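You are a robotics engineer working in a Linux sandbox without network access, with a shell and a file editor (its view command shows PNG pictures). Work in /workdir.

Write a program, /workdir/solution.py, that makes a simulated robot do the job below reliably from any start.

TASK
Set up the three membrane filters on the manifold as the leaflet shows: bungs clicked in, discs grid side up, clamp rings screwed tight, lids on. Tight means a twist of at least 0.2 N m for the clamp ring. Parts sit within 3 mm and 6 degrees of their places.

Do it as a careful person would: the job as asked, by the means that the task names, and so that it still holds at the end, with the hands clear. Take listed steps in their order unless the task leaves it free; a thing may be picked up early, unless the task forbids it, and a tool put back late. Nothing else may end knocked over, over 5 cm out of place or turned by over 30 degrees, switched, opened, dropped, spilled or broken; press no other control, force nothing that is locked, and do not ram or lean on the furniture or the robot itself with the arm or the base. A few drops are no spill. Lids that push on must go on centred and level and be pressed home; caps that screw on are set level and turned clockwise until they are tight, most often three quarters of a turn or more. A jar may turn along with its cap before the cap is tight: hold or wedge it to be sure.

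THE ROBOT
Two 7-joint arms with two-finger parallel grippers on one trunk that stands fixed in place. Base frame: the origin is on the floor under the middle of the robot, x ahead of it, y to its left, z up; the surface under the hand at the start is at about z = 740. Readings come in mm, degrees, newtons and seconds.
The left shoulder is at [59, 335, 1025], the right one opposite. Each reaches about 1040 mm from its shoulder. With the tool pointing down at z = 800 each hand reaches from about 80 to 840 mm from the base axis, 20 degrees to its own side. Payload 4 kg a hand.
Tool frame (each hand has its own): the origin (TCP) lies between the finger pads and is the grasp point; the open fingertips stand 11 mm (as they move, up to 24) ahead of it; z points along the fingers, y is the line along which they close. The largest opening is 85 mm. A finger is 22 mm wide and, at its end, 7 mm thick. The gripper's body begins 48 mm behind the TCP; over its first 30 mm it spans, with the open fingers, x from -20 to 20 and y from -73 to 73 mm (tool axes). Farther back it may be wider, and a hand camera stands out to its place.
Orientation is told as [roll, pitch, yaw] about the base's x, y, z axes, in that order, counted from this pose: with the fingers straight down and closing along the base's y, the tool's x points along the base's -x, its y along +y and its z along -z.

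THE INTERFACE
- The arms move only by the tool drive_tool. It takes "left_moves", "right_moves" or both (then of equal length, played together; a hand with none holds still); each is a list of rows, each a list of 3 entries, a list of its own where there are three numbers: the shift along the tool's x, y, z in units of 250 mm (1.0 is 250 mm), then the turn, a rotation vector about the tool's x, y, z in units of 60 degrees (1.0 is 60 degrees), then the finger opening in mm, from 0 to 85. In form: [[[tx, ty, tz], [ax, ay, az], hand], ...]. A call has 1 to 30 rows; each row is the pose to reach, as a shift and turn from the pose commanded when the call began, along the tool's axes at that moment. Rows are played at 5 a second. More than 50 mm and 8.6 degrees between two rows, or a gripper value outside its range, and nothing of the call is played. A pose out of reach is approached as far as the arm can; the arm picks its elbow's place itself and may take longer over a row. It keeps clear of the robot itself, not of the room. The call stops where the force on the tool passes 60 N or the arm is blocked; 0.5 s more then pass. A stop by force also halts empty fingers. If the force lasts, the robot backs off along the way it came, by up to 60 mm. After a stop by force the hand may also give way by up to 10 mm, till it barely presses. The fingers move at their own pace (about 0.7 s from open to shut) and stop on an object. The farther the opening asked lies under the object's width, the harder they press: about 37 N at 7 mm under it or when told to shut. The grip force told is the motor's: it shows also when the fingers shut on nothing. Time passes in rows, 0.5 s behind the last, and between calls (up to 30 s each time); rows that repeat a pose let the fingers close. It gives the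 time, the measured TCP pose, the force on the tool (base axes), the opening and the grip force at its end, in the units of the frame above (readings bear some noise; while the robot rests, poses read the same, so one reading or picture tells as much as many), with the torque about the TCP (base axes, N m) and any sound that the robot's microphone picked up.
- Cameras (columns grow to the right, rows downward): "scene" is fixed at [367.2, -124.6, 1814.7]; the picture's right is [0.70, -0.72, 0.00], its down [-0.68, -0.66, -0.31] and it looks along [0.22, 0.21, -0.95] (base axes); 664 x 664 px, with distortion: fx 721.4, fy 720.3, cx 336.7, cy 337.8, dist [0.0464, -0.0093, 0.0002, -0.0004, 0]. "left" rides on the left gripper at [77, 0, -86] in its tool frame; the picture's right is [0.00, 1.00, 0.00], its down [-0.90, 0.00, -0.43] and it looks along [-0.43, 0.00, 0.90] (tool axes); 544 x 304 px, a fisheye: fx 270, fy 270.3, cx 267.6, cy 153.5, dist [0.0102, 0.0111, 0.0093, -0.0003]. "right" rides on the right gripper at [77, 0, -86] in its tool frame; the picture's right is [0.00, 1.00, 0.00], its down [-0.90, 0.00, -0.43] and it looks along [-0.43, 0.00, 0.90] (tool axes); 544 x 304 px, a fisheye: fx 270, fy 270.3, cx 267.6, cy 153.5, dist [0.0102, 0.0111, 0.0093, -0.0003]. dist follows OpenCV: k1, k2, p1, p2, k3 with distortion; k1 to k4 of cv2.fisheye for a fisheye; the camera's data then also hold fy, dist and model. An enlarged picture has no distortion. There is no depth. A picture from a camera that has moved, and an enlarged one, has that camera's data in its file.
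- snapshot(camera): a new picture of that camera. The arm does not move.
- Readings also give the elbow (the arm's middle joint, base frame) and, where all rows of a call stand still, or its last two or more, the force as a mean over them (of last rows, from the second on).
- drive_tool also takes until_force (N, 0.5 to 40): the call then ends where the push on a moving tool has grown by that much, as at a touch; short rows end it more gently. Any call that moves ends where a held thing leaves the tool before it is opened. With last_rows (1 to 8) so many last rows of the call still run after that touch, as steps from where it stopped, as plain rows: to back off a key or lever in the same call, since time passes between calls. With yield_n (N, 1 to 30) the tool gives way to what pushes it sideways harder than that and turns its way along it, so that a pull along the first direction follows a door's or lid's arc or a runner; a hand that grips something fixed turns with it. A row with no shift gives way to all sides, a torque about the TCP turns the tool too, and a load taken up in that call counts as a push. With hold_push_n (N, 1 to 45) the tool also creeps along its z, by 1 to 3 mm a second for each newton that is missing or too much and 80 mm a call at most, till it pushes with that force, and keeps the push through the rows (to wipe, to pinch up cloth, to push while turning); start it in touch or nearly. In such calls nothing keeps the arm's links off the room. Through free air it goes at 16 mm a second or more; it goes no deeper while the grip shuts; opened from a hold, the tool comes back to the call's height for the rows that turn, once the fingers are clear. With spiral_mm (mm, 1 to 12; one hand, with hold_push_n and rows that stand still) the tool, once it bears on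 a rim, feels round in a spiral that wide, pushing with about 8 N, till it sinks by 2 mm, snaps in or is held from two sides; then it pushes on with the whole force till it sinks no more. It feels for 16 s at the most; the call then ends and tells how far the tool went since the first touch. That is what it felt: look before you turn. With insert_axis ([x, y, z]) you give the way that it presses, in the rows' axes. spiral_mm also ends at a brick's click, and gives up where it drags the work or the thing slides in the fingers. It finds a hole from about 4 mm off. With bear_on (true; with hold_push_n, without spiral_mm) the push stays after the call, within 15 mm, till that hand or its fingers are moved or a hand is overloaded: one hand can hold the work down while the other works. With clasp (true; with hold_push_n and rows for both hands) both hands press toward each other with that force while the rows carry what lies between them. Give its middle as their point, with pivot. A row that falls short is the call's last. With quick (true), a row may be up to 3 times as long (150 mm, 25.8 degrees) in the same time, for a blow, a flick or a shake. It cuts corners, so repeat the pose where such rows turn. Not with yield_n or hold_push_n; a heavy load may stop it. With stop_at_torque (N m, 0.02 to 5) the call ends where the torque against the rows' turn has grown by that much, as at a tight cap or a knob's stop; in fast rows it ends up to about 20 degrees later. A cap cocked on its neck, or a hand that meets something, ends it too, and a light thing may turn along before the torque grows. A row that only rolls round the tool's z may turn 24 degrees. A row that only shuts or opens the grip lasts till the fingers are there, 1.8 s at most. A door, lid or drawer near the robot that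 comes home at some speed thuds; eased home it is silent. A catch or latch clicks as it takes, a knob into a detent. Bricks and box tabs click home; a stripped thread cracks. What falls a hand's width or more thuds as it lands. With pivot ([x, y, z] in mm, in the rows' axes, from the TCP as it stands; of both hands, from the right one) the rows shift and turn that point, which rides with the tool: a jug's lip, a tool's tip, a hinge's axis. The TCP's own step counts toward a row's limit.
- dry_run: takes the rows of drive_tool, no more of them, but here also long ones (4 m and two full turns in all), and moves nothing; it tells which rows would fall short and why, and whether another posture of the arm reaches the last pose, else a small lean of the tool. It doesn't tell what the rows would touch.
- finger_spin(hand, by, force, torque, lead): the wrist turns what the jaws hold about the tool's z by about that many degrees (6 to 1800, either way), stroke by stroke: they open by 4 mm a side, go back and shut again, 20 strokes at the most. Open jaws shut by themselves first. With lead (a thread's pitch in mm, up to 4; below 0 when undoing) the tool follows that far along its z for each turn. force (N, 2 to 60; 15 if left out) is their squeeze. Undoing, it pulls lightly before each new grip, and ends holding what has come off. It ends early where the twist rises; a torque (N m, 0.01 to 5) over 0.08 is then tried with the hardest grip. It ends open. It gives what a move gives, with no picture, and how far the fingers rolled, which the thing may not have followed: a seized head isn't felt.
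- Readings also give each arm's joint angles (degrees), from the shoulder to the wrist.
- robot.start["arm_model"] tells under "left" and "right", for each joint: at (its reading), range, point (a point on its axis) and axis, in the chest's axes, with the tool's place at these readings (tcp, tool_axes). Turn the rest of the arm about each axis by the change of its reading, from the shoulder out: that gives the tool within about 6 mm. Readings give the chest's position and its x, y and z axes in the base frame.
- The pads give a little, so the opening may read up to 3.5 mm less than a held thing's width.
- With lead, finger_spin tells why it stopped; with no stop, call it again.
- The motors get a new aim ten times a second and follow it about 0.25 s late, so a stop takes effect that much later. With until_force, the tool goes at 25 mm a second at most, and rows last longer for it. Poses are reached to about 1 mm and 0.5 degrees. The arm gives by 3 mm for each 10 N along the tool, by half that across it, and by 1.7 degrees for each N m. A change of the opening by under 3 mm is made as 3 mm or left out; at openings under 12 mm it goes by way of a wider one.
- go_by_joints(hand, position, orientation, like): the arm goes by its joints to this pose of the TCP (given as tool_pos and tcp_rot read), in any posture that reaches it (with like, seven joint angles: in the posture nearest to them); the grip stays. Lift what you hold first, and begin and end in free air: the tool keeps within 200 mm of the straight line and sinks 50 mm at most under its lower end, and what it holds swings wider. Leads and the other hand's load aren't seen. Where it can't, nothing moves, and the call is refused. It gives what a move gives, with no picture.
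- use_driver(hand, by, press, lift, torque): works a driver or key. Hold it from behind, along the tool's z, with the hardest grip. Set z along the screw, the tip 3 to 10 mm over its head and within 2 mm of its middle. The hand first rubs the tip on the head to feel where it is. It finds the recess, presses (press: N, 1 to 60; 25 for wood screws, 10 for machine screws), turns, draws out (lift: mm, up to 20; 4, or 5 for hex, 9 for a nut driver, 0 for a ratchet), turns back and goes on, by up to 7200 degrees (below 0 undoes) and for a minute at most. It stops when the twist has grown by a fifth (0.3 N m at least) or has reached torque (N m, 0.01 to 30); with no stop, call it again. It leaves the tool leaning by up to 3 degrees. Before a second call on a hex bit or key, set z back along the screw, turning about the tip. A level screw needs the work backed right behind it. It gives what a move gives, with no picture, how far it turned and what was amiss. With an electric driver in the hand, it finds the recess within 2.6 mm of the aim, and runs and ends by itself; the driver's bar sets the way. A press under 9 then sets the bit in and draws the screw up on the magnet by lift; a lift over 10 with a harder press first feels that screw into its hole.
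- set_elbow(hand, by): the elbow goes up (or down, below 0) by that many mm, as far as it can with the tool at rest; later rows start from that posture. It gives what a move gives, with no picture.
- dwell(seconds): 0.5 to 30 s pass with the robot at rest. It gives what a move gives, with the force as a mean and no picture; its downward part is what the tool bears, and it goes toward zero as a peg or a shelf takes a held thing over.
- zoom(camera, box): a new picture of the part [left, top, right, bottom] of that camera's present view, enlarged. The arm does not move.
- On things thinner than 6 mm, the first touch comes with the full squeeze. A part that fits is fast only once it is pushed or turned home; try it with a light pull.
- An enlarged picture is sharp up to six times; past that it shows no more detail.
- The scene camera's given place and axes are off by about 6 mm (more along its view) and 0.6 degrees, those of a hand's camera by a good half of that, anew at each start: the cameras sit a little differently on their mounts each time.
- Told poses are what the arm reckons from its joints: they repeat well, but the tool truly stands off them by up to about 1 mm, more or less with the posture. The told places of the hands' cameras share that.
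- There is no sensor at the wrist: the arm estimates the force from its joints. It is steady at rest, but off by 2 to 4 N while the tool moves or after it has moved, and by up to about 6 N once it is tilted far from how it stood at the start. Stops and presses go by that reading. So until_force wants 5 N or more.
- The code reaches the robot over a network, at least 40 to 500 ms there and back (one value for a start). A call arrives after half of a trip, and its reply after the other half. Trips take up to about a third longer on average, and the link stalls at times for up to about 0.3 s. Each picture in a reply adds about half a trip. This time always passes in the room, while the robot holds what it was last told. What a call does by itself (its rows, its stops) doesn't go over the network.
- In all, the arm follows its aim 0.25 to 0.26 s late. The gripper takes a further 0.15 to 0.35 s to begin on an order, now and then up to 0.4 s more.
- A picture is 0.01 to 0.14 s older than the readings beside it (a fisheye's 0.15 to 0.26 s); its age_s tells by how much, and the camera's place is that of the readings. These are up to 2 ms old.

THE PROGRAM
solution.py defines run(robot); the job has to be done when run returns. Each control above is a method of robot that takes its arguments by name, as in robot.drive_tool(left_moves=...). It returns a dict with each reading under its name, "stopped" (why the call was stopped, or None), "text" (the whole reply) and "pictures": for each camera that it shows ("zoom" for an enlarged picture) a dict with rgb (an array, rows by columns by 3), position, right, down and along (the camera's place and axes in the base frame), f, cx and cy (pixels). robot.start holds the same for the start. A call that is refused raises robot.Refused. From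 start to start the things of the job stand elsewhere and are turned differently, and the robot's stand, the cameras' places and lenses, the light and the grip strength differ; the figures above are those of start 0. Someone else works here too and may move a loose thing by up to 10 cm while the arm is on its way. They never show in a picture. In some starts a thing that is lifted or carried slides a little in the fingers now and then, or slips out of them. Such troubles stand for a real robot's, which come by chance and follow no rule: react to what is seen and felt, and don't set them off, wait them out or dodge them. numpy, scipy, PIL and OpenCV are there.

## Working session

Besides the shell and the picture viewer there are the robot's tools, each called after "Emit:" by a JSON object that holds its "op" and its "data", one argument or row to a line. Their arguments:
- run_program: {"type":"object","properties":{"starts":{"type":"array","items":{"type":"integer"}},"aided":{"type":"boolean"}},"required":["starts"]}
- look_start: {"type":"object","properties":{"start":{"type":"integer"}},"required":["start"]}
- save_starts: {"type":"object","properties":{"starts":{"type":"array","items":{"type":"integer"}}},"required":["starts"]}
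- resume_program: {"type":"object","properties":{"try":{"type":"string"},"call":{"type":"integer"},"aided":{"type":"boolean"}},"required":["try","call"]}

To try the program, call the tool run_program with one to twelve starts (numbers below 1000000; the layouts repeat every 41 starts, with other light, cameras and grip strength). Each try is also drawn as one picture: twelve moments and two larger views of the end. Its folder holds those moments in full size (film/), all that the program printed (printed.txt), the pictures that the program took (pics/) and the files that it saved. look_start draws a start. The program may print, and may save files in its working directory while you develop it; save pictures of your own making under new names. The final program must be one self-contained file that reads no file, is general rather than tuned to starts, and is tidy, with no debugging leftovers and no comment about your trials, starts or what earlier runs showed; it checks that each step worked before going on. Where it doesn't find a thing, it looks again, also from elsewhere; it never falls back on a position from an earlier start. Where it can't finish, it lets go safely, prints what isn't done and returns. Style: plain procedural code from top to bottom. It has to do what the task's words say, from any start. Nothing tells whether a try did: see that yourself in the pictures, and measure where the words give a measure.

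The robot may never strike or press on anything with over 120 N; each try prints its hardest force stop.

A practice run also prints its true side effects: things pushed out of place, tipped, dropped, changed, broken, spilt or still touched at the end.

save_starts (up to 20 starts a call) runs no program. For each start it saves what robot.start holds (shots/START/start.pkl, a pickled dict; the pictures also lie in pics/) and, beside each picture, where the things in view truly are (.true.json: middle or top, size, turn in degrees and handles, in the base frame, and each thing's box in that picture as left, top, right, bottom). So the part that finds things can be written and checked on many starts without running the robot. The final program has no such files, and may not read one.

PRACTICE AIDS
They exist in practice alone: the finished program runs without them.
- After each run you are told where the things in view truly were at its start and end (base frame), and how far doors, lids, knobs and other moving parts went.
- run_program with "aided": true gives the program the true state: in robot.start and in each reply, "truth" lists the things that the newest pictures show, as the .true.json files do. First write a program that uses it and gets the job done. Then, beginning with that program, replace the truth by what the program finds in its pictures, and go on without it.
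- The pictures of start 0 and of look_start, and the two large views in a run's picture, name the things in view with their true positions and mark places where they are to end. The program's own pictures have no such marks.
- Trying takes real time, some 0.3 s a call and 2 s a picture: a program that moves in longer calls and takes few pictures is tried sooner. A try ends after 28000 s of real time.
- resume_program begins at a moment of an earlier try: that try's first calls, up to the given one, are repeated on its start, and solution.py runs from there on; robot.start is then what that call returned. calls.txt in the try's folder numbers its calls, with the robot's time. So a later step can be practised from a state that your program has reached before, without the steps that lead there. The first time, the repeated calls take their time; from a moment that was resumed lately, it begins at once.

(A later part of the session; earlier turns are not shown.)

```bash
cd /workdir; cat src/a_base.py src/b_motion.py
```

```text
"""Sets up three membrane filters on a vacuum manifold.

The hand cameras survey the table and calibrate themselves on a clamp ring. Every part is a solid
of revolution, so one edge model serves to find it on the table, to measure how it sits in the
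fingers and to check it on the manifold. Lengths are in mm, angles in degrees, forces in N.
"""
from itertools import product

import cv2
import numpy as np
from scipy.optimize import least_squares
from scipy.spatial.transform import Rotation

HANDS = ("left", "right")
AHEAD, LEFT, UP = np.eye(3)
FINGERS_DOWN = np.diag([-1.0, 1.0, -1.0])
TABLE = 740.0
REST = {"left": (335, 310, 1235), "right": (340, -430, 1120)}

# The parts in the leaflet's order, and the height of each one's underside once it is in place.
ORDER = ("socket", "bung", "holder", "disc", "funnel", "ring", "lid")
SEAT = dict(zip(ORDER, TABLE + np.array([48, 54, 56, 110, 114, 110, 171])))
SOCKET_PITCH = 95.0
DISC_BAR = 15.0

# Each part as tubes (inner radius, outer radius, from height, to height) and rims (radius, height).
TUBES = {
    "socket": [(14.15, 17.45, 4, 18.8), (15.4, 17.45, 18.8, 20)],
    "bung": [(4.75, 13.8, 0.7, 14.6), (4.75, 17.5, 14.6, 24.8), (6.2, 17.5, 24.8, 26)],
    "holder": [(0, 4.5, 0, 24), (0, 20, 24, 45), (0, 24.95, 45, 54), (19.45, 24.95, 54, 57), (20.4, 24.95, 57, 58)],
    "disc": [(0, 18.95, 1, 6)],
    "funnel": [(19.65, 24.45, 0.5, 5), (19.65, 21.95, 5, 64)],
    "ring": [(25.4, 29.5, 1, 18), (22.6, 29.5, 18, 20)],
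    "lid": [(0, 18.5, 0, 7), (0, 23, 7, 10), (0, 22, 10, 11), (0, 7, 11, 25.5), (0, 5.5, 25.5, 27)],
}
RIMS = {
    "socket": [(17.45, 20), (15.4, 20), (14.15, 18.8)],
    "bung": [(17.5, 26), (6.2, 26), (4.75, 24.8), (17.5, 14.6), (13.8, 0.7), (4.75, 0.7)],
    "holder": [(24.95, 58), (20.4, 58), (19.45, 57), (24.95, 45), (20, 24), (4.5, 0)],
    "disc": [(18.2, 6), (18.95, 6), (18.95, 1)],
    "funnel": [(21.95, 64), (19.65, 64), (24.45, 0.5)],
    "ring": [(29.5, 20), (22.6, 20), (29.5, 1), (25.4, 1)],
    "lid": [(23, 10), (22, 11), (23, 7), (5.5, 27), (7, 25.5), (18.5, 0)],
}
HEIGHT = {kind: tubes[-1][3] for kind, tubes in TUBES.items()}
RADIUS = {kind: max(tube[1] for tube in tubes) for kind, tubes in TUBES.items()}

# How far above level a part's axis points in the ways it can lie when it is not upright.
FALLEN = {"bung": (-90, 0, 15), "holder": (13,), "disc": (), "funnel": (-90, -2), "ring": (-90, 0), "lid": (-90, -46)}

# Grips from a part's top and from its underside: width, opening to ask, height of the fingertips.
GRIP = {
    "bung": ((34, 30, 16.5), (27, 23, 11)),
    "holder": ((49.6, 46, 43), (39.6, 36, 37)),
    "disc": ((38, 35.5, 0.4), (38, 35.5, 5.2)),
    "funnel": ((43.5, 39.5, 40), (48.5, 45, 10)),
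    "ring": ((58.4, 54, 10.5), (58.4, 54, 9)),
    "lid": ((14, 12, 12.5), (37, 34, 6)),
}

now = {}      # the newest readings
arms = {}     # each arm's joint model and rest posture
aim = {}      # the pose last commanded of each hand
asked = {}    # the finger opening last asked of each hand
held = {}     # for a hand that carries a part: the part, in the tool's frame
lens = {}     # each hand camera as told, in the tool's frame
mount = {}    # each hand camera's error: shift and turn in its own axes
world = {}    # loose parts, stacks on the manifold, boxes to keep clear of, and what has happened


# ---------------------------------------------------------------- geometry and kinematics

def unit(v):
    return v / (np.linalg.norm(v, axis=-1, keepdims=True) + 1e-12)


def angle(a, b):
    return float(np.degrees(np.arccos(np.clip(a @ b, -1, 1))))


def apart(a, b):
    """Distance as seen from above."""
    return float(np.hypot(a[0] - b[0], a[1] - b[1]))


def turn(axis, degrees):
    return Rotation.from_rotvec(np.multiply.outer(np.radians(degrees), axis)).as_matrix()


def towards(a, b):
    """The smallest turn that takes direction a to direction b."""
    return turn(unit(np.cross(a, b)), angle(a, b))


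def frame(axis):
    """Axes whose z is this axis and whose y is level."""
    side = LEFT if abs(axis[2]) > 0.99 else np.cross(UP, axis)
    front = unit(np.cross(side, axis))
    return np.column_stack([front, np.cross(axis, front), axis])


def attitude(yaw, lean):
    """Tool axes with the fingers down, leaning about the line along which they close."""
    return turn(UP, yaw) @ FINGERS_DOWN @ turn(LEFT, lean)


def grid(xs, ys, zs=(0,)):
    return np.stack(np.meshgrid(xs, ys, zs, indexing="ij"), -1).reshape(-1, 3).astype(float)


def make_part(kind, base, axis=UP):
    """A part by the middle of its underside and the direction to its top."""
    return {"kind": kind, "base": np.array(base, float), "axis": np.array(axis, float)}


def moved(part, place, spin):
    return make_part(part["kind"], place + spin @ part["base"], spin @ part["axis"])


def relative(part, place, spin):
    return make_part(part["kind"], (part["base"] - place) @ spin, part["axis"] @ spin)


def middle(part):
    return part["base"] + part["axis"] * HEIGHT[part["kind"]] / 2


def seated(kind, stack):
    return make_part(kind, stack["place"] + SEAT[kind] * UP)


def skin(part):
    """Points on the part's outer edges."""
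    a = np.radians(np.arange(0, 360, 45))
    rings = [np.c_[r * np.cos(a), r * np.sin(a), 0 * a + z] for _, r, *ends in TUBES[part["kind"]] for z in ends]
    return part["base"] + np.vstack(rings + [np.zeros(3)]) @ frame(part["axis"]).T


def pose(hand):
    spin = Rotation.from_euler("xyz", now[hand + "_tcp_rot"], degrees=True)
    return np.array(now[hand + "_tool_pos"], float), spin.as_matrix() @ FINGERS_DOWN


def joints(hand):
    return np.array(now[hand + "_joint angles"], float)


def other(hand):
    return HANDS[1 - HANDS.index(hand)]


def forward(hand, q):
    """Tool places, tool axes, joint points and joint axes for rows of joint angles."""
    arm = arms[hand]
    spin, shift = np.tile(np.eye(3), (len(q), 1, 1)), np.zeros((len(q), 3))
    points, axes = [], []
    for point, axis, change in zip(arm["point"], arm["axis"], (q - arm["at"]).T):
        points.append(spin @ point + shift)
        axes.append(spin @ axis)
        spin = spin @ turn(axis, change)
        shift = points[-1] - spin @ point
    return spin @ arm["tcp"] + shift, spin @ arm["axes"], np.stack(points, 1), np.stack(axes, 1)


def inverse(hand, places, spins, near=None):
    """Elbow-up joint angles for tool poses, and the degrees left to the nearest limit."""
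    arm = arms[hand]
    shoulder, elbow, wrist = arm["point"][[1, 3, 5]]
    upper, fore = np.linalg.norm(elbow - shoulder), np.linalg.norm(wrist - elbow)
    goal = places - np.linalg.norm(arm["tcp"] - wrist) * spins[..., 2]
    span = goal - [*arm["point"][0, :2], shoulder[2]]
    reach = np.clip(np.linalg.norm(span, axis=1), 200, upper + fore - 2)
    q = np.zeros((len(goal), 7))
    q[:, 0] = np.arctan2(span[:, 1], span[:, 0]) * arm["axis"][0, 2]
    q[:, 1] = np.arccos(unit(span)[:, 2]) - np.arccos((reach**2 + upper**2 - fore**2) / (2 * upper * reach))
    q[:, 3] = np.arccos((reach**2 - upper**2 - fore**2) / (2 * upper * fore))
    q = np.degrees(q)
    if near is not None:
        q[:, 2] = near[..., 2]
    for _ in range(7):
        _, _, points, axes = forward(hand, q)
        lever = np.cross(axes[:, [0, 1, 3]], points[:, [5]] - points[:, [0, 1, 3]])
        step = np.linalg.solve(lever @ lever.transpose(0, 2, 1) + 4 * np.eye(3),
                               lever @ (goal - points[:, 5])[:, :, None])
        q[:, [0, 1, 3]] += np.clip(np.degrees(step[:, :, 0]), -25, 25)
    _, straight, points, axes = forward(hand, q)
    basis = np.stack([np.cross(axes[:, 5], axes[:, 4]), axes[:, 5], axes[:, 4]], 2)
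    m = basis.transpose(0, 2, 1) @ spins @ straight.transpose(0, 2, 1) @ basis
    q[:, 4] = np.degrees(np.arctan2(m[:, 1, 2], m[:, 0, 2]))
    q[:, 5] = np.degrees(np.arccos(np.clip(m[:, 2, 2], -1, 1)))
    q[:, 6] = np.degrees(np.arctan2(m[:, 2, 1], -m[:, 2, 0]))
    mirror = (q * [1, 1, 1, 1, 1, -1, 1] + [180, 180, 180, 180, 360, 180, 360]) % 360 - 180
    if near is None:
        swap = np.abs(q[:, 4]) > 100
    else:
        swap = np.abs(mirror - near)[:, 4:6].sum(1) < np.abs(q - near)[:, 4:6].sum(1)
    q = np.where(swap[:, None], mirror, q)
    slack = np.minimum(q - arm["range"][:, 0], arm["range"][:, 1] - q).min(1)
    slack = np.minimum(slack, np.minimum(q[:, 3] - 18, np.abs(q[:, 5]) - 8))
    slack[np.linalg.norm(goal - points[:, 5], axis=1) > 1] = -99
    return q, slack


def read_robot(start):
    now.update(start)
    world.update(parts=[], phantoms=[], dropped=set(), stacks=[], snaps=[], surveys=0)
    world.update(manifold=[], room=[], clutter=[], bumps=[])
    held.clear()
    origin, chest = np.array(start["chest position"]), np.array(start["chest axes"])
    for hand in HANDS:
        model, picture = start["arm_model"][hand], start["pictures"][hand]
        arms[hand] = {
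            "at": np.array(model["at"]),
            "range": np.array(model["range"]),
            "point": origin + np.array(model["point"]) @ chest,
            "axis": unit(np.array(model["axis"]) @ chest),
            "tcp": origin + np.array(model["tcp"]) @ chest,
            "axes": Rotation.from_matrix((np.array(model["tool_axes"]) @ chest).T).as_matrix(),
        }
        arms[hand]["rest"] = inverse(hand, np.array([REST[hand]]), attitude(180, 0))[0][0]
        place, spin = aim[hand] = pose(hand)
        lens[hand] = {**picture, "position": (picture["position"] - place) @ spin}
        lens[hand].update({name: picture[name] @ spin for name in ("right", "down", "along")})
        mount[hand] = np.zeros(6)
        asked[hand] = 85.0


# ---------------------------------------------------------------- clearance and motion

TOUCHED = "changed by as much as was asked"


def fingertip(opening):
    """How far the fingertips stand ahead of the TCP."""
    return np.sqrt(57.15**2 - (opening / 2 - 5.5)**2) - 32.6


def hull(opening):
    """The gripper with its camera as balls (x, y, z, radius) in the tool's frame."""
    gap, tip = opening / 2, fingertip(opening)
    balls = [(0, 0, -88, 30), (0, 0, -115, 38), (0, 0, -150, 44), (0, 0, -190, 44), (0, 0, -230, 44),
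             (0, 0, -270, 46), (83, 0, -94, 22), (83, 0, -110, 22), (55, 0, -120, 16), (58, 0, -155, 20),
             (-39, 0, -95, 19), (-39, 0, -112, 19)]
    finger = ((3.5, 3.5, 3.5), (4.5, 12, 4), (6, 22, 5), (9, 33, 6), (17, 43, 7), (24, 51, 7))
    for s in (-1, 1):
        balls += [(55, 30 * s, -155, 21), (0, 28 * s, -85, 22), (0, 60 * s, -84, 10),
                  (0, s * (gap / 2 + 42), tip / 2 - 68, 9)]
        for x in (-1, 1):
            balls += [(7.5 * x, s * (gap + y), tip - z, r) for y, z, r in finger]
            balls += [(13 * x, s * (gap + 7.5), tip - 44.5, 6.5), (13 * x, s * (gap / 2 + 10), tip / 2 - 61, 6.5)]
    return np.array(balls, float)


def bulk(hand, q, opening, load=None):
    """Centres and radii of balls that cover the arm and its load, for rows of joint angles."""
    places, spins, points, _ = forward(hand, q)
    balls = hull(opening)
    if load:
        balls = np.vstack([balls, np.insert(skin(load), 3, 2.0, axis=1)])
    share = np.linspace(0, 1, 6)[:, None]
    centres = [places[:, None] + balls[:, :3] @ spins.transpose(0, 2, 1),
               points[:, [5]] * (1 - share) + points[:, [3]] * share,
               points[:, [3]] * (1 - share[1:3]) + points[:, [1]] * share[1:3]]
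    return np.concatenate(centres, 1), np.r_[balls[:, 3], 56, 46, 46, 46, 50, 64, 52, 50]


def posts(skip):
    """Upright cylinders (place, radius, top) round all that stands about, except at skip."""
    found = [(arms[hand]["point"][0], 55, arms[hand]["point"][1, 2] + 60) for hand in HANDS]
    for part in world["parts"]:
        points = skin(part)
        radius = np.linalg.norm((points - middle(part))[:, :2], axis=1).max()
        found.append((middle(part), radius, points[:, 2].max()))
    for stack in world["stacks"]:
        found += [(stack["place"], RADIUS[kind], SEAT[kind] + HEIGHT[kind]) for kind in stack["has"]]
    return [post for post in found if skip is None or apart(post[0], skip) > 15]


def room_gaps(hand, q, opening, load=None, skip=None):
    """Distances to the table, which fingertips may come nearer, and to each post and box, for rows of joint angles."""
    centres, radii = bulk(hand, q, opening, load)
    gaps = [centres[..., 2] - TABLE + 14 * (radii < 5)]
    for place, radius, top in posts(skip):
        side, over = np.linalg.norm(centres[..., :2] - place[:2], axis=2) - radius, centres[..., 2] - top
        gaps.append(np.where((side > 0) & (over > 0), np.hypot(side, over), np.maximum(side, over)))
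    for centre, axes, half in world["manifold"] + world["room"] + world["clutter"] + world["bumps"]:
        out = np.abs((centres - centre) @ axes) - half
        gaps.append(np.linalg.norm(np.maximum(out, 0), axis=2) + np.minimum(out.max(2), 0))
    return (np.array(gaps) - radii).min(2).T


def arm_gap(hand, q, opening, their_q, their_opening):
    """Distance to the other arm, which has one posture for all rows or one for each."""
    mine, radii = bulk(hand, q, opening)
    theirs, sizes = bulk(other(hand), np.atleast_2d(their_q), their_opening)
    square = (mine**2).sum(2)[:, :, None] + (theirs**2).sum(2)[:, None] - 2 * mine @ theirs.transpose(0, 2, 1)
    return (np.sqrt(np.abs(square)) - radii[:, None] - sizes).min((1, 2))


def crowding(gap):
    return np.where(gap > -6, np.maximum(16 - gap, 0)**2 / 16 + 5 * np.maximum(3 - gap, 0), np.inf)


def rate(hand, stations, spins, opening, load=None, skip=None):
    """Postures at the first station, and a cost, for candidates that each pass all stations in one attitude."""
    first, cost = inverse(hand, stations[0], spins)[0], np.zeros(len(spins))
    for places in stations:
        load = load if places is stations[0] else None
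        q, slack = inverse(hand, places, spins, first)
        fine = np.isfinite(cost) & (slack > 3) & (np.abs(q - first).max(1) < 50)
        cost[~fine] = np.inf
        if fine.any():
            gap = np.minimum(room_gaps(hand, q[fine], opening, load, skip).min(1),
                             arm_gap(hand, q[fine], opening, arms[other(hand)]["rest"], 85) - 25)
            cost[fine] = np.maximum(cost[fine], crowding(gap) + np.maximum(22 - slack[fine], 0) / 4)
    return first, cost + np.abs(first[:, 6]) / 120 + np.abs(first[:, 4]) / 60


def follow(robot, hand, poses, **options):
    """Plays tool poses as rows and keeps track of the commanded pose; gives the reason if the call was stopped."""
    here, facing = aim[hand]
    rows = [[((place - here) @ facing / 250).tolist(),
             (Rotation.from_matrix(facing.T @ spin).as_rotvec(degrees=True) / 60).tolist(), float(asked[hand])]
            for place, spin in poses]
    now.update(robot.drive_tool(**{hand + "_moves": rows}, **options))
    if "snap" in now["text"].partition("heard:")[2].partition("\n")[0]:
        world["snaps"].append(pose(hand)[0])
    place, spin = aim[hand] = poses[-1]
    if TOUCHED in (now["stopped"] or ""):
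        way = unit(place - here)
        aim[hand] = here + way * ((pose(hand)[0] - here) @ way), spin
    elif now["stopped"] or "out of reach" in now["text"]:
        aim[hand] = pose(hand)
    return now["stopped"]


def glide(robot, hand, place=None, spin=None, step=40.0, **options):
    """Moves in a straight line; gives the reason if the move was stopped."""
    here, facing = aim[hand]
    shift = np.zeros(3) if place is None else place - here
    swing = np.zeros(3) if spin is None else Rotation.from_matrix(spin @ facing.T).as_rotvec(degrees=True)
    count = int(min(max(np.linalg.norm(shift) / step, np.linalg.norm(swing) / 8), 28)) + 1
    shares = np.arange(1, count + 1) / count
    return follow(robot, hand, [(here + s * shift, turn(swing, s) @ facing) for s in shares], **options)


def move_by(robot, hand, shift, step=40.0):
    return glide(robot, hand, aim[hand][0] + shift, step=step)


def settle(robot, hand, place, spin):
    """Moves to a pose in free air; gives whether the readings agree with it."""
    for _ in range(3):
        if glide(robot, hand, place, spin, step=25):
            return False
        reached, turned = pose(hand)
        off = np.abs(reached - place) > 1.3
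        askew = Rotation.from_matrix(spin.T @ turned).magnitude() > np.radians(2)
        if not (off.any() or askew):
            return True
        aim[hand] = np.where(off, reached, place), turned if askew else spin
    return False


def feel_along(robot, hand, goal, way, stages, force):
    """Nears the goal along a line, stage by stage, until something firm is in the way; gives how far it still is."""
    touches = [np.inf]
    for left in stages:
        while glide(robot, hand, goal - left * way, step=5, until_force=force):
            touches.append((goal - pose(hand)[0]) @ way)
            if TOUCHED not in now["stopped"] or touches[-2] - touches[-1] < 1 or len(touches) > 3:
                return touches[-1]
    return (goal - pose(hand)[0]) @ way


def set_fingers(robot, hand, opening):
    if opening != asked[hand]:
        asked[hand] = opening
        glide(robot, hand)


def swing_to(robot, hand, q, halvings=4):
    """Goes to a posture by the joints, in legs short enough to be nearly straight; gives whether it got there."""
    path = np.linspace(joints(hand), q, 5)
    places, spins, _, _ = forward(hand, path)
    if not halvings or np.linalg.norm(places - np.linspace(places[0], places[-1], 5), axis=1).max() < 35:
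        angles = Rotation.from_matrix(spins[-1] @ FINGERS_DOWN).as_euler("xyz", degrees=True)
        try:
            now.update(robot.go_by_joints(hand=hand, position=places[-1].tolist(), orientation=angles.tolist(),
                                          like=q.tolist()))
        except robot.Refused:
            pass
        else:
            arrived = not now["stopped"] and np.linalg.norm(pose(hand)[0] - places[-1]) < 4
            aim[hand] = (places[-1], spins[-1]) if arrived else pose(hand)
            return arrived
    return halvings > 0 and all(swing_to(robot, hand, leg, halvings - 1) for leg in path[[2, 4]])


def free_space(hand, path):
    """For each posture, the room above where a loose part could be, to each thing and to the other arm."""
    gaps = room_gaps(hand, path, asked[hand], held.get(hand))
    gaps[:, 0] -= 66
    return np.c_[gaps, arm_gap(hand, path, asked[hand], joints(other(hand)), asked[other(hand)]) - 15]


def path_is_clear(hand, first, last, margin):
    """Whether the way by the joints keeps this margin from each thing, or gains it away from its ends."""
    path = np.linspace(first, last, int(np.abs(last - first).max() / 4) + 6)
    gaps, places = free_space(hand, path), forward(hand, path)[0]
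    near_ends = [gaps[i] + np.linalg.norm(places - places[i], axis=1)[:, None] * margin / 180 - 2.5 for i in (0, -1)]
    return (gaps >= np.minimum(margin, np.minimum(*near_ends))).all()


def raised(hand, q):
    """The posture and those straight above it that are no more cramped, each with its lift; low ones are left out."""
    lifts = np.array([0, 35, 70, 110, 160, 230])
    places, spins, _, _ = forward(hand, q[None])
    postures, slack = inverse(hand, places + lifts[:, None] * UP, spins[0], q)
    postures[0], slack[0] = q, 1
    gaps = free_space(hand, postures)
    fine = np.cumprod((slack > 0) & (gaps > np.minimum(gaps[0] - 2, 8)).all(1)) > 0
    high = fine & (gaps[:, 0] >= min(gaps[fine, 0].max(), 0))
    return list(zip(lifts[high], postures[high]))


def find_route(hand, q, margin):
    """How far to rise, the postures to pass and how far to sink on the way to a posture, or None."""
    here = joints(hand)
    starts, ends = raised(hand, here), raised(hand, q)
    for (up, first), (down, last) in sorted(product(starts, ends), key=lambda pair: pair[0][0] + pair[1][0]):
        if path_is_clear(hand, first, last, margin):
            return up, [last], down

    def length(*postures):
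        return np.linalg.norm(np.diff([here, *postures, q], axis=0) * [1, 1, 1, 1, 0.4, 0.6, 0.2], axis=1).sum()

    scatter = np.random.default_rng(0).normal(size=(80, 7)) * [25, 20, 0, 20, 15, 20, 20]
    vias = np.vstack([centre + scatter for centre in (arms[hand]["rest"], starts[-1][1], ends[-1][1], (here + q) / 2)])
    vias = np.clip(vias, *(arms[hand]["range"] + [12, -12]).T)
    vias = sorted(vias[free_space(hand, vias).min(1) > margin], key=length)[:60]
    (up, first), (down, last) = starts[-1], ends[-1]
    outward = [via for via in vias if path_is_clear(hand, first, via, margin)]
    inward = [via for via in vias if path_is_clear(hand, via, last, margin)]
    for a, b in sorted(product(outward, inward), key=lambda pair: length(*pair))[:100]:
        if path_is_clear(hand, a, b, margin):
            return up, [a, last] if a is b else [a, b, last], down
    return None


def travel(robot, hand, q):
    """Takes the arm to a posture, as low and as directly as is safe; gives whether it got there."""
    route = find_route(hand, q, 30) or find_route(hand, q, 12)
    if not route:
        return False
    up, postures, down = route
    if up and move_by(robot, hand, up * UP):
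        return False
    if not all(swing_to(robot, hand, posture) for posture in postures):
        return False
    return not (down and move_by(robot, hand, -down * UP))


def park(robot, hand):
    return np.abs(joints(hand) - arms[hand]["rest"]).max() < 5 or travel(robot, hand, arms[hand]["rest"])


def park_both(robot, first):
    for hand in (first, other(first), first):
        park(robot, hand)
```

```bash
cd /workdir; cat src/c_vision.py src/d_survey.py
```

```text
# ---------------------------------------------------------------- cameras and edge models

def camera(view):
    """The camera's place and axes, corrected for the error of its mount."""
    told = Rotation.from_matrix(np.array([view["right"], view["down"], view["along"]]).T).as_matrix()
    error = mount[view["hand"]]
    return view["position"] + told @ error[:3], told @ turn(error[3:], 1)


def project(view, points):
    eye, axes = camera(view)
    c = (points - eye) @ axes
    if view.get("model") == "fisheye":
        off = np.hypot(c[..., 0], c[..., 1]) + 1e-9
        theta = np.arctan2(off, c[..., 2])
        scale = theta * np.polyval([*view["dist"][::-1], 1], theta**2) / off
    else:
        scale = 1 / np.maximum(c[..., 2], 1)
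    return c[..., :2] * scale[..., None] * [view["f"], view.get("fy", view["f"])] + [view["cx"], view["cy"]]


def finger_blocks(opening):
    """Boxes in the tool's frame that hide things from the hand's camera."""
    gap, tip = opening / 2, fingertip(opening)
    blocks = [((-11.5, gap + 1, tip - 40), (11.5, gap + 11, tip + 0.5)), ((-20, gap, -70), (20, gap + 32, tip - 36))]
    return blocks + [((a[0], -b[1], a[2]), (b[0], -a[1], b[2])) for a, b in blocks]


def look(robot, hand, part=None, margin=0.0):
    """A picture from the hand's camera: all of it, or enlarged round a part."""
    place, spin = pose(hand)
    extras = {"hand": hand, "tool": (place, spin), "blocks": finger_blocks(now[hand + "_opening"])}
    if part:
        view = {**lens[hand], **extras, "position": place + spin @ lens[hand]["position"]}
        view.update({name: spin @ lens[hand][name] for name in ("right", "down", "along")})
        pixels = project(view, skin(part))
        half = np.ptp(pixels, axis=0).max() / 2 + margin * view["f"] / np.linalg.norm(middle(part) - view["position"])
        size = np.array(view["rgb"].shape[1::-1])
        half = min(half, size[1] / 2)
        centre = np.clip((pixels.min(0) + pixels.max(0)) / 2, half, size - half)
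        box = [int(edge) for edge in (*(centre - half), *(centre + half))]
        return {**robot.zoom(camera=hand, box=box)["pictures"]["zoom"], **extras}
    if hand in held:
        extras["blocks"].append((skin(held[hand]).min(0), skin(held[hand]).max(0)))
    return {**robot.snapshot(camera=hand)["pictures"][hand], **extras}


def in_sight(view, points, margin=0.0):
    pixels, border = project(view, points), 4 + 2.5 * margin
    seen = ((pixels > border) & (pixels < np.array(view["rgb"].shape[1::-1]) - 1 - border)).all(1)
    seen &= points[:, 2] > view.get("hidden_below", 0)
    place, spin = view["tool"]
    start = (points - place) @ spin
    way = (camera(view)[0] - place) @ spin - start + 1e-6
    for low, high in view["blocks"]:
        a, b = (np.subtract(low, margin) - start) / way, (np.add(high, margin) - start) / way
        seen &= np.maximum(np.minimum(a, b).max(1), 0) > np.minimum(np.maximum(a, b).min(1), 1)
    return seen


def outline(part, eye, spacing):
    """Points and tangents of those edges of the part that it doesn't hide from the eye itself."""
    kind, axis = part["kind"], part["axis"]
    side = unit(np.cross(axis, eye - part["base"] + 1e-3))
    axes = np.array([np.cross(side, axis), side, axis])
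    eye = axes @ (eye - part["base"])
    points, tangents = [], []
    for radius, z in RIMS[kind]:
        a = np.linspace(0, 2 * np.pi, int(2 * np.pi * radius / spacing) + 1, endpoint=False)
        points.append(np.c_[radius * np.cos(a), radius * np.sin(a), 0 * a + z])
        tangents.append(np.c_[-np.sin(a), np.cos(a), 0 * a])
    for _, radius, low, high in TUBES[kind]:
        if eye[0] > 2 * radius:
            a, pitch = np.arccos(radius / eye[0]), spacing * np.linalg.norm(eye) / eye[0]
            for z in np.arange(low + pitch / 2, high - 1, pitch):
                points.append([(radius * np.cos(a), s * radius * np.sin(a), z) for s in (-1, 1)])
                tangents.append([UP, UP])
    points, tangents = np.vstack(points), np.vstack(tangents)
    way = eye - points + 1e-6
    nearest = -(points[:, :2] * way[:, :2]).sum(1) / (way[:, :2]**2).sum(1)
    seen = np.ones(len(points), bool)
    for inner, outer, low, high in TUBES[kind]:
        ends = np.clip(np.sort((np.array([low + 0.1, high - 0.1]) - points[:, 2:]) / way[:, 2:], 1), 0, 1)
        along = np.c_[ends, np.clip(nearest, ends[:, 0], ends[:, 1])]
        off = np.linalg.norm(points[:, None, :2] + along[..., None] * way[:, None, :2], axis=2)
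        seen &= (ends[:, 0] == ends[:, 1]) | (off.min(1) > outer - 0.15) | (off.max(1) < inner + 0.15)
    return part["base"] + points[seen] @ axes, tangents[seen] @ axes


def trace(view, part, spacing, unhidden=True):
    """The outline's points, their pixels and their normals in the picture."""
    points, tangents = outline(part, camera(view)[0], spacing)
    if view.get("squash"):
        closing = view["tool"][1][:, 1]
        points = points - view["squash"] * np.outer((points - middle(part)) @ closing, closing)
    if unhidden:
        seen = in_sight(view, points)
        points, tangents = points[seen], tangents[seen]
    pixels = project(view, points)
    return points, pixels, unit(project(view, points + 0.1 * tangents) - pixels)[:, ::-1] * [1, -1]


def sample(image, pixels):
    pixels = pixels.astype(np.float32)
    return cv2.remap(image, pixels[..., 0], pixels[..., 1], cv2.INTER_LINEAR)


def edge_field(view, blur):
    """The direction of each pixel's edge as a doubled angle, near unit length on clear edges."""
    if ("field", blur) not in view:
        image = cv2.GaussianBlur(np.log(view["rgb"].astype(np.float32) + 20), (0, 0), blur)
        gx, gy = cv2.Sobel(image, -1, 1, 0), cv2.Sobel(image, -1, 0, 1)
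        xx, yy, xy = (gx * gx).sum(2), (gy * gy).sum(2), (gx * gy).sum(2)
        total = xx + yy + 3 * np.median(xx + yy) + (0.25 / blur)**2
        view["field", blur] = np.dstack([(xx - yy) / total, 2 * xy / total])
    return view["field", blur]


def match(view, part, shifts, blur, spacing, unhidden=True):
    """How well the outline lies on the picture's edges (1 at best) for each small shift of the part."""
    points, pixels, normals = trace(view, part, spacing, unhidden)
    if len(points) < 12:
        return np.zeros(len(shifts))
    slides = project(view, points.mean(0) + shifts) - project(view, points.mean(0))
    field = sample(edge_field(view, blur), pixels + slides[:, None])
    doubled = np.c_[normals[:, 0]**2 - normals[:, 1]**2, 2 * normals[:, 0] * normals[:, 1]]
    return field.reshape(len(shifts), -1) @ doubled.ravel() / len(points)


def edge_offsets(view, pixels, normals, reach):
    """Pixels from each point to the likeliest edge along its normal, and how clear that edge is."""
    if "smooth" not in view:
        view["smooth"] = cv2.GaussianBlur(view["rgb"].astype(np.float32), (0, 0), 0.9)
    steps = np.arange(-reach - 2, reach + 2.1, 0.5)
    line = pixels[:, None] + steps[:, None] * normals[:, None]
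    beside = (normals[:, ::-1] * [1, -1])[:, None]
    colour = sum(sample(view["smooth"], line + k * beside) for k in (-1.5, 0, 1.5)) / 3
    slope = np.linalg.norm(colour[:, 4:] - colour[:, :-4], axis=2) / (np.sqrt(colour[:, 2:-2].mean(2)) + 2)
    steps, inner = steps[3:-3], slope[:, 1:-1]
    merit = ((inner >= slope[:, :-2]) & (inner > slope[:, 2:])) * np.sqrt(inner) * np.exp(-(steps / reach)**2)
    best, rows = merit.argmax(1), np.arange(len(pixels))
    a, b, c = (slope[rows, best + k] for k in range(3))
    offsets = steps[best] + np.clip(0.25 * (a - c) / (a - 2 * b + c - 1e-6), -0.5, 0.5)
    return offsets, (merit.max(1) > 0) * b**2 / (b**2 + 0.5)


def fit(view, part, tilt, rise):
    """Pulls the outline onto the edges, within about tilt and rise; gives the part and the share that fits."""
    kind, axis = part["kind"], part["axis"]
    across = frame(axis).T[:2]
    prior = np.diag(np.array([5, 5, rise, np.radians(tilt), np.radians(tilt)])**-2)
    top, total, share = part["base"] + axis * HEIGHT[kind], np.zeros(5), 0.0
    for reach in (5, 4, 3, 3, 2.5, 2.5):
        points, pixels, normals = trace(view, make_part(kind, top - axis * HEIGHT[kind], axis), 1.2)
        if len(points) < 30:
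            return part, 0.0
        misses, clear = edge_offsets(view, pixels, normals, reach)
        moves = [*np.eye(3), *(np.cross(a, points - top) for a in across)]
        rows = np.stack([((project(view, points + m / 1e3) - pixels) * normals).sum(1) * 1e3 for m in moves], 1)
        step = np.zeros(5)
        for width in reach / np.array([1.5, 2, 3, 3]):
            weighted = rows.T * clear / (1 + ((misses - rows @ step) / width)**2)**2 / 8
            step = np.linalg.solve(weighted @ rows + prior, weighted @ misses - prior @ total)
        total, top = total + step, top + step[:3]
        axis = Rotation.from_rotvec(step[3:] @ across).apply(axis)
        share = float(np.mean(clear * (np.abs(misses - rows @ step) < 1.2)))
    return make_part(kind, top - axis * HEIGHT[kind], axis), share


def search(view, part, span, tilt, hinges, level):
    """The best fit, and its share, from a coarse and a fine scan of places and of tilts about the hinges."""
    kind, centre = part["kind"], middle(part)
    axes = [part["axis"]] + [turn(hinge, a) @ part["axis"] for hinge in hinges
                             for a in np.arange(-tilt, tilt + 1, 6) if a]
    guesses = [make_part(kind, centre - axis * HEIGHT[kind] / 2, axis) for axis in axes]
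    across = np.eye(3) if level else frame(unit(centre - camera(view)[0])).T
    for reach, step, deep, blur in ((span, 1.0, 4, 3.0), (1.6, 0.32, 1.5, 1.3)):
        line = np.arange(-reach, reach + 0.01, step)
        layers = 0 if level else reach // deep
        shifts, depths = grid(line, line) @ across, np.arange(-layers, layers + 1) * deep
        tried = []
        for guess, depth in product(guesses, depths):
            placed = moved(guess, depth * across[2], np.eye(3))
            scores = match(view, placed, shifts, blur, 2.5)
            tried.append((scores.max(), moved(placed, shifts[scores.argmax()], np.eye(3))))
        guesses = [guess for _, guess in sorted(tried, key=lambda entry: -entry[0])[:4]]
    return max((fit(view, guess, tilt, 0.35 if level else 5.0) for guess in guesses), key=lambda entry: entry[1])


def all_hinges(part):
    return list(turn(part["axis"], np.arange(0, 180, 45)) @ frame(part["axis"])[:, 0])


def locate(view, part, span, tilt, hinges=(), level=False):
    """Finds the part within span of where it should be (with level, at its height), tilted about any hinge."""
    found, share = search(view, part, span, tilt, hinges, level)
    if hinges and share < 0.6:
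        again = search(view, found, 5, 6, all_hinges(found), level)
        found, share = max((found, share), again, key=lambda entry: entry[1])
    return {**found, "share": share} if share > 0.33 else None


def has_its_colour(views, part):
    """Whether the part's patch in the pictures has its kind's colour, or is as light or dark as it should be."""
    tones = []
    for view in views:
        pixels = trace(view, part, 4, False)[1]
        inside, around = np.zeros((2, *view["rgb"].shape[:2]), np.uint8)
        for mask, scale, value in ((inside, 0.92, 1), (around, 1.6, 1), (around, 1.2, 0)):
            corners = np.round(pixels.mean(0) + (pixels - pixels.mean(0)) * scale).astype(np.int32)
            cv2.fillConvexPoly(mask, cv2.convexHull(corners), value)
        own, ground = view["rgb"][inside > 0] + 1.0, view["rgb"][around > 0] + 1.0
        if min(len(own), len(ground)) > 20:
            tint = np.clip(3 * np.median(ground / ground.sum(1, keepdims=True), 0), 0.88, 1.12)
            r, g, b = (own / tint / (own / tint).sum(1, keepdims=True)).T
            tones.append([np.mean((r - g > 0.15) & (g - b < 0.1)), np.mean(b - r > 0.15),
                          np.mean((r - b > 0.1) & (g - b > 0.06)), np.median(own) / np.median(ground)])
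    if not tones:
        return False
    red, blue, amber, light = np.median(tones, 0)
    plain = max(red, blue, amber) < 0.3
    return {"bung": red > 0.45, "ring": blue > 0.3, "funnel": amber > 0.12, "lid": plain and light < 0.8,
            "holder": plain and light > 0.95, "disc": plain and light > 0.95}[part["kind"]]


def shows_grid(view, disc):
    """Whether the face of the disc that is turned to the camera has lines on it."""
    line = np.arange(-11, 11, 0.2)
    face = middle(disc) + (grid(line, line) + 3 * UP * np.sign(disc["axis"][2])) @ frame(disc["axis"]).T
    light = sample(view["rgb"].astype(np.float32).mean(2), project(view, face).reshape(len(line), -1, 2))
    return np.mean(light < 0.85 * cv2.dilate(cv2.blur(light, (3, 3)), np.ones((9, 9)))) > 0.1


# ---------------------------------------------------------------- survey of the table

XS, YS = np.arange(190.0, 930, 3), np.arange(-350.0, 640, 3)


def good_sight(view, points, margin=5):
    return in_sight(view, points, margin) & (unit(camera(view)[0] - points)[:, 2] > 0.66)


def score_map(views, model):
    """How well the model matches with its middle over each point of the table."""
    total, count = np.zeros((2, len(XS), len(YS)))
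    shifts = grid(XS, YS) - middle(model) * [1, 1, 0]
    for view in views:
        seen = good_sight(view, middle(model) + shifts).reshape(total.shape)
        scores = np.zeros(total.shape, np.float32)
        for i in range(0, len(XS), 24):
            for j in range(0, len(YS), 24):
                tile = np.s_[i:i + 24, j:j + 24]
                here = shifts.reshape(*total.shape, 3)[tile][seen[tile]]
                if len(here):
                    placed = moved(model, here.mean(0), np.eye(3))
                    scores[tile][seen[tile]] = match(view, placed, here - here.mean(0), 1.0, 5, False)
        total += 0.7 * seen * cv2.dilate(scores, np.ones((3, 3))) + 0.3 * scores
        count += seen
    return total / (count + 0.3)


def resting(kind, rise, heading=0.0, floor=TABLE):
    """A part at rest with its axis this far above level."""
    axis = turn(UP, heading) @ turn(LEFT, -rise) @ AHEAD
    return make_part(kind, UP * (floor - skin(make_part(kind, np.zeros(3), axis))[:, 2].min()), axis)


def candidates(views, model):
    """Parts like the model, each with its score as a share of what such a part usually scores."""
    usual = {"bung": 0.76, "holder": 0.56, "disc": 0.78, "funnel": 0.55, "ring": 0.8, "lid": 0.72}[model["kind"]]
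    scores = score_map(views, model) / usual
    tops = np.argwhere((scores == cv2.dilate(scores, np.ones((9, 9)))) & (scores > 0.6))
    found = []
    for i, j in sorted(tops, key=lambda at: -scores[tuple(at)])[:40]:
        part = moved(model, np.array([XS[i], YS[j], 0]) - middle(model) * [1, 1, 0], np.eye(3))
        if has_its_colour([view for view in views if good_sight(view, middle(part)[None])[0]], part):
            doubts = sum(p["kind"] == part["kind"] and apart(middle(p), middle(part)) < 12 for p in world["phantoms"])
            found.append({**part, "score": scores[i, j] - 0.12 * (doubts + (abs(part["axis"][2]) < 0.99))})
    return found


def missing(kind, parts):
    """How many more of this kind there must be, besides these and those in the hands or in place."""
    needed = sum(kind not in stack["has"] for stack in world["stacks"])
    return needed - sum(part["kind"] == kind for part in [*parts, *held.values()])


def choose_parts(found):
    """The best candidates that don't overlap, as many of each kind as are still needed."""
    parts = []
    for part in sorted(found, key=lambda p: -p["score"] - 0.3 * (p["kind"] in ("bung", "funnel", "ring"))):
        taken = [(middle(p), 0.8 * (RADIUS[p["kind"]] + RADIUS[part["kind"]])) for p in parts]
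        taken += [(stack["place"], 28) for stack in world["stacks"]]
        if missing(part["kind"], parts) > 0 and all(apart(middle(part), at) > room for at, room in taken):
            parts.append(part)
    return parts


def find_parts(views):
    """Looks for the parts as they usually stand, and then in the ways that missing ones may have fallen."""
    kinds = [kind for kind in ORDER[1:] if missing(kind, [])]
    models = [resting(kind, 90, floor=TABLE + {"holder": 2, "disc": DISC_BAR}.get(kind, 0)) for kind in kinds]
    models += [resting("holder", -90)] * ("holder" in kinds)
    found = [part for model in models for part in candidates(views, model)]
    for kind in kinds:
        sure = 0.85 if kind in world["dropped"] else 0.65
        if missing(kind, [p for p in choose_parts(found) if p["score"] > sure]):
            models = [resting(kind, 90)] * (kind == "disc")
            models += [resting(kind, rise, heading) for rise in FALLEN[kind]
                       for heading in (range(0, 360, 20) if rise > -90 else (0,))]
            found += [part for model in models for part in candidates(views, model)]
    world["parts"] = choose_parts(found)


def find_manifold(views):
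    """Finds the three stacks in their row by their top parts; gives whether it did."""
    stacks = world["stacks"] or [{"has": ["socket"], "fast": True} for _ in range(3)]
    tops = [{"disc": "holder", "ring": "funnel"}.get(stack["has"][-1], stack["has"][-1]) for stack in stacks]
    maps = {kind: score_map(views, make_part(kind, SEAT[kind] * UP)).astype(np.float32) for kind in set(tops)}
    best, centre, axes = 0.28, None, None
    for yaw in np.arange(-45, 45, 1.0):
        dx, dy, _ = turn(UP, yaw) @ LEFT * SOCKET_PITCH / 3
        trio = np.array([cv2.warpAffine(maps[kind], np.float32([[1, 0, s * dy], [0, 1, s * dx]]), (len(YS), len(XS)))
                         for kind, s in zip(tops, (-1, 0, 1))])
        merit = (trio.min(0) + trio.mean(0)) / 2
        i, j = np.unravel_index(merit.argmax(), merit.shape)
        if merit[i, j] > best:
            best, centre, axes = merit[i, j], np.array([XS[i], YS[j], 0]), turn(UP, yaw)
    if centre is None:
        return False
    for stack, s in zip(stacks, (1, 0, -1)):
        stack["place"] = centre + s * SOCKET_PITCH * axes[:, 1]
    feet = [(centre + s * 135 * axes[:, 1] + (TABLE + 22) * UP, axes, (46, 9, 22)) for s in (-1, 1)]
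    world.update(stacks=stacks, manifold=[(centre + (TABLE + 25) * UP, axes, (16, 170, 25)), *feet])
    return True


def step_map(views, spots, across):
    """How much lighter it gets across each of a grid of points on the table."""
    steps = []
    for view in views:
        light = cv2.GaussianBlur(np.log(view["rgb"].astype(np.float32).mean(2) + 20), (0, 0), 0.8)
        step = sample(light, project(view, spots + 2.5 * across)) - sample(light, project(view, spots - 2.5 * across))
        seen = good_sight(view, spots.reshape(-1, 3), 2).reshape(step.shape)
        steps.append((np.tanh(step / 0.25) * seen, seen))
    total, count = np.sum(steps, 0)
    return total / np.maximum(count, 1)


def find_room(views):
    """Boxes round the wall on the left, the leaflet and whatever stands to the right of the parts."""
    centre = world["stacks"][1]["place"]
    places = np.array([middle(part) for part in world["parts"]] + [centre])
    front, leftmost, rightmost = places[:, 0].min(), places[:, 1].max(), places[:, 1].min()

    xs, ys = np.arange(front, front + 420, 6), np.arange(leftmost + 15, leftmost + 300, 1.5)
    steps = np.abs(step_map(views, grid(xs, ys, [TABLE]).reshape(len(xs), -1, 3), LEFT).mean(0))
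    wall = ys[steps.argmax()] if steps.max() > 0.15 else leftmost + 30

    xs, ys, best = np.arange(40, 240, 2), np.arange(-360, 360, 6), (-1, None, None)
    for yaw in np.arange(-9, 9.1, 1.5):
        spots = (grid(xs, ys, [TABLE]) @ turn(UP, yaw).T + centre).reshape(len(xs), -1, 3)
        steps = cv2.blur(step_map(views, spots, AHEAD), (70, 1), borderType=cv2.BORDER_CONSTANT)
        at = np.unravel_index(steps.argmax(), steps.shape)
        best = max(best, (steps[at], spots[at], turn(UP, yaw) @ turn(LEFT, 28)), key=lambda entry: entry[0])
    _, foot, slope = best
    edge = min(rightmost - 45, foot[1] - 260)
    world["room"] = [(np.array([500, wall + 200, 1000]), np.eye(3), (2000, 200, 2000)),
                     (np.array([foot[0] + 400, 0, 1000]), np.eye(3), (200, 2000, 2000)),
                     (foot + slope @ [100, 0, 150], slope, (100, 215, 200))]
    world["clutter"] = [(np.array([front + 450, edge - 400, TABLE]), np.eye(3), (500, 400, 80)),
                        (np.array([foot[0], edge - 430, TABLE]) + slope @ [90, 0, 150], slope, (100, 400, 200))]


def photograph_table(robot, attempt):
    """Pictures of the whole table from the left hand, taken from other places at each attempt."""
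    dx, dy, dz = ((0, 0, 0), (-35, -90, 15), (25, -45, 50))[attempt % 3]
    views, ys = [], [320, 110, -100]
    park(robot, "right")
    if "left" not in held:
        set_fingers(robot, "left", 85)
    for x, lean in ((400, 0), (450, 22), (600, 32)):
        for y in ys:
            q, slack = inverse("left", np.array([[x + dx, y + dy, TABLE + 300 + dz]]), attitude(180, lean))
            if slack[0] > 0 and travel(robot, "left", q[0]):
                views.append(look(robot, "left"))
        ys.reverse()
    return views


def survey(robot):
    """Finds the manifold and the loose parts anew; where a part has rolled to, nothing else stands."""
    world["surveys"] += 1
    views = photograph_table(robot, world["surveys"])
    find_manifold(views)
    find_parts(views)
    centre, _, half = world["clutter"][0]
    edge = min([centre[1] + half[1]] + [skin(part)[:, 1].min() - 25 for part in world["parts"]])
    world["clutter"] = [(place + (edge - centre[1] - half[1]) * LEFT, *rest) for place, *rest in world["clutter"]]


def calibrate(robot, hand):
    """Finds the error of the hand camera's mount from near and far views of one part."""
    handy = np.array(REST[hand]) * [1.3, 0.25, 1]
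    marks = [part for part in world["parts"] if part["axis"][2] > 0.99 and part["kind"] in ("ring", "bung", "lid")]
    marks.sort(key=lambda part: apart(part["base"], handy) + 150 * (part["kind"] != "ring"))
    park(robot, other(hand))
    set_fingers(robot, hand, 85)
    for mark in marks[:4]:
        sightings = []
        for yaw, lean, aside, distance in ((180, 25, 0, 390), (180, 28, 0, 165), (115, 5, 45, 170), (115, 10, -110, 350),
                                           (180, 0, 0, 160), (245, 5, -45, 170), (245, 10, 110, 350)):
            changes = grid((0, -20, 20), (0, 12, 24), (0, 40))
            spins = attitude(yaw + changes[:, 0], lean + changes[:, 1])
            sight = lens[hand]["position"] + aside * lens[hand]["right"] - 0.1 * distance * lens[hand]["down"]
            sight = sight + (distance + changes[:, 2:]) * lens[hand]["along"]
            q, cost = rate(hand, [middle(mark) - (spins @ sight[:, :, None])[..., 0]], spins, 85)
            cost += np.abs(changes).sum(1) / 20
            if cost.min() < 9 and travel(robot, hand, q[cost.argmin()]):
                glide(robot, hand)
                view = look(robot, hand, mark, 18)
                seen = locate(view, mark, 16, 1)
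                if not seen:
                    break
                eye, axes = camera(view)
                sightings.append((view, (seen["base"] + HEIGHT[seen["kind"]] * seen["axis"] - eye) @ axes))
        if len(sightings) >= 5 and solve_mount(hand, mark, sightings):
            return True
    return False


def solve_mount(hand, mark, sightings):
    """Fits the mount's error to where the top of the mark was seen; gives whether all sightings agree."""
    def misses(unknown):
        mount[hand], found = unknown[:6], []
        for view, seen in sightings:
            eye, axes = camera(view)
            miss = (np.array([*unknown[6:], TABLE + HEIGHT[mark["kind"]]]) - eye) @ axes - seen
            trust = (150 / np.linalg.norm(seen))**2 * 0.6
            found.append((miss - (1 - trust) * (miss @ unit(seen)) * unit(seen)) / 0.3)
        return np.r_[np.ravel(found), unknown[:6] / [2.5, 2.5, 5, 0.3, 0.3, 0.3]]

    result = least_squares(misses, np.r_[np.zeros(6), mark["base"][:2]], loss="soft_l1")
    agree = np.abs(misses(result.x)[:-6]).max() < 6
    mount[hand] = result.x[:6] * agree
    return agree


def survey_room(robot):
    """Finds the manifold, the loose parts and the surroundings."""
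    for attempt in range(3):
        views = photograph_table(robot, attempt)
        if find_manifold(views):
            find_parts(views)
            find_room(views)
            return True
    return False


def get_bearings(robot):
    """Surveys roughly, calibrates both cameras and surveys again."""
    for hand in HANDS:
        glide(robot, hand, (pose(hand)[0] + np.array(REST[hand])) / 2)
    uncalibrated = HANDS[::-1]
    for _ in range(3):
        if survey_room(robot):
            uncalibrated = [hand for hand in uncalibrated if not calibrate(robot, hand)]
        if not uncalibrated:
            return survey_room(robot)
    return False
```

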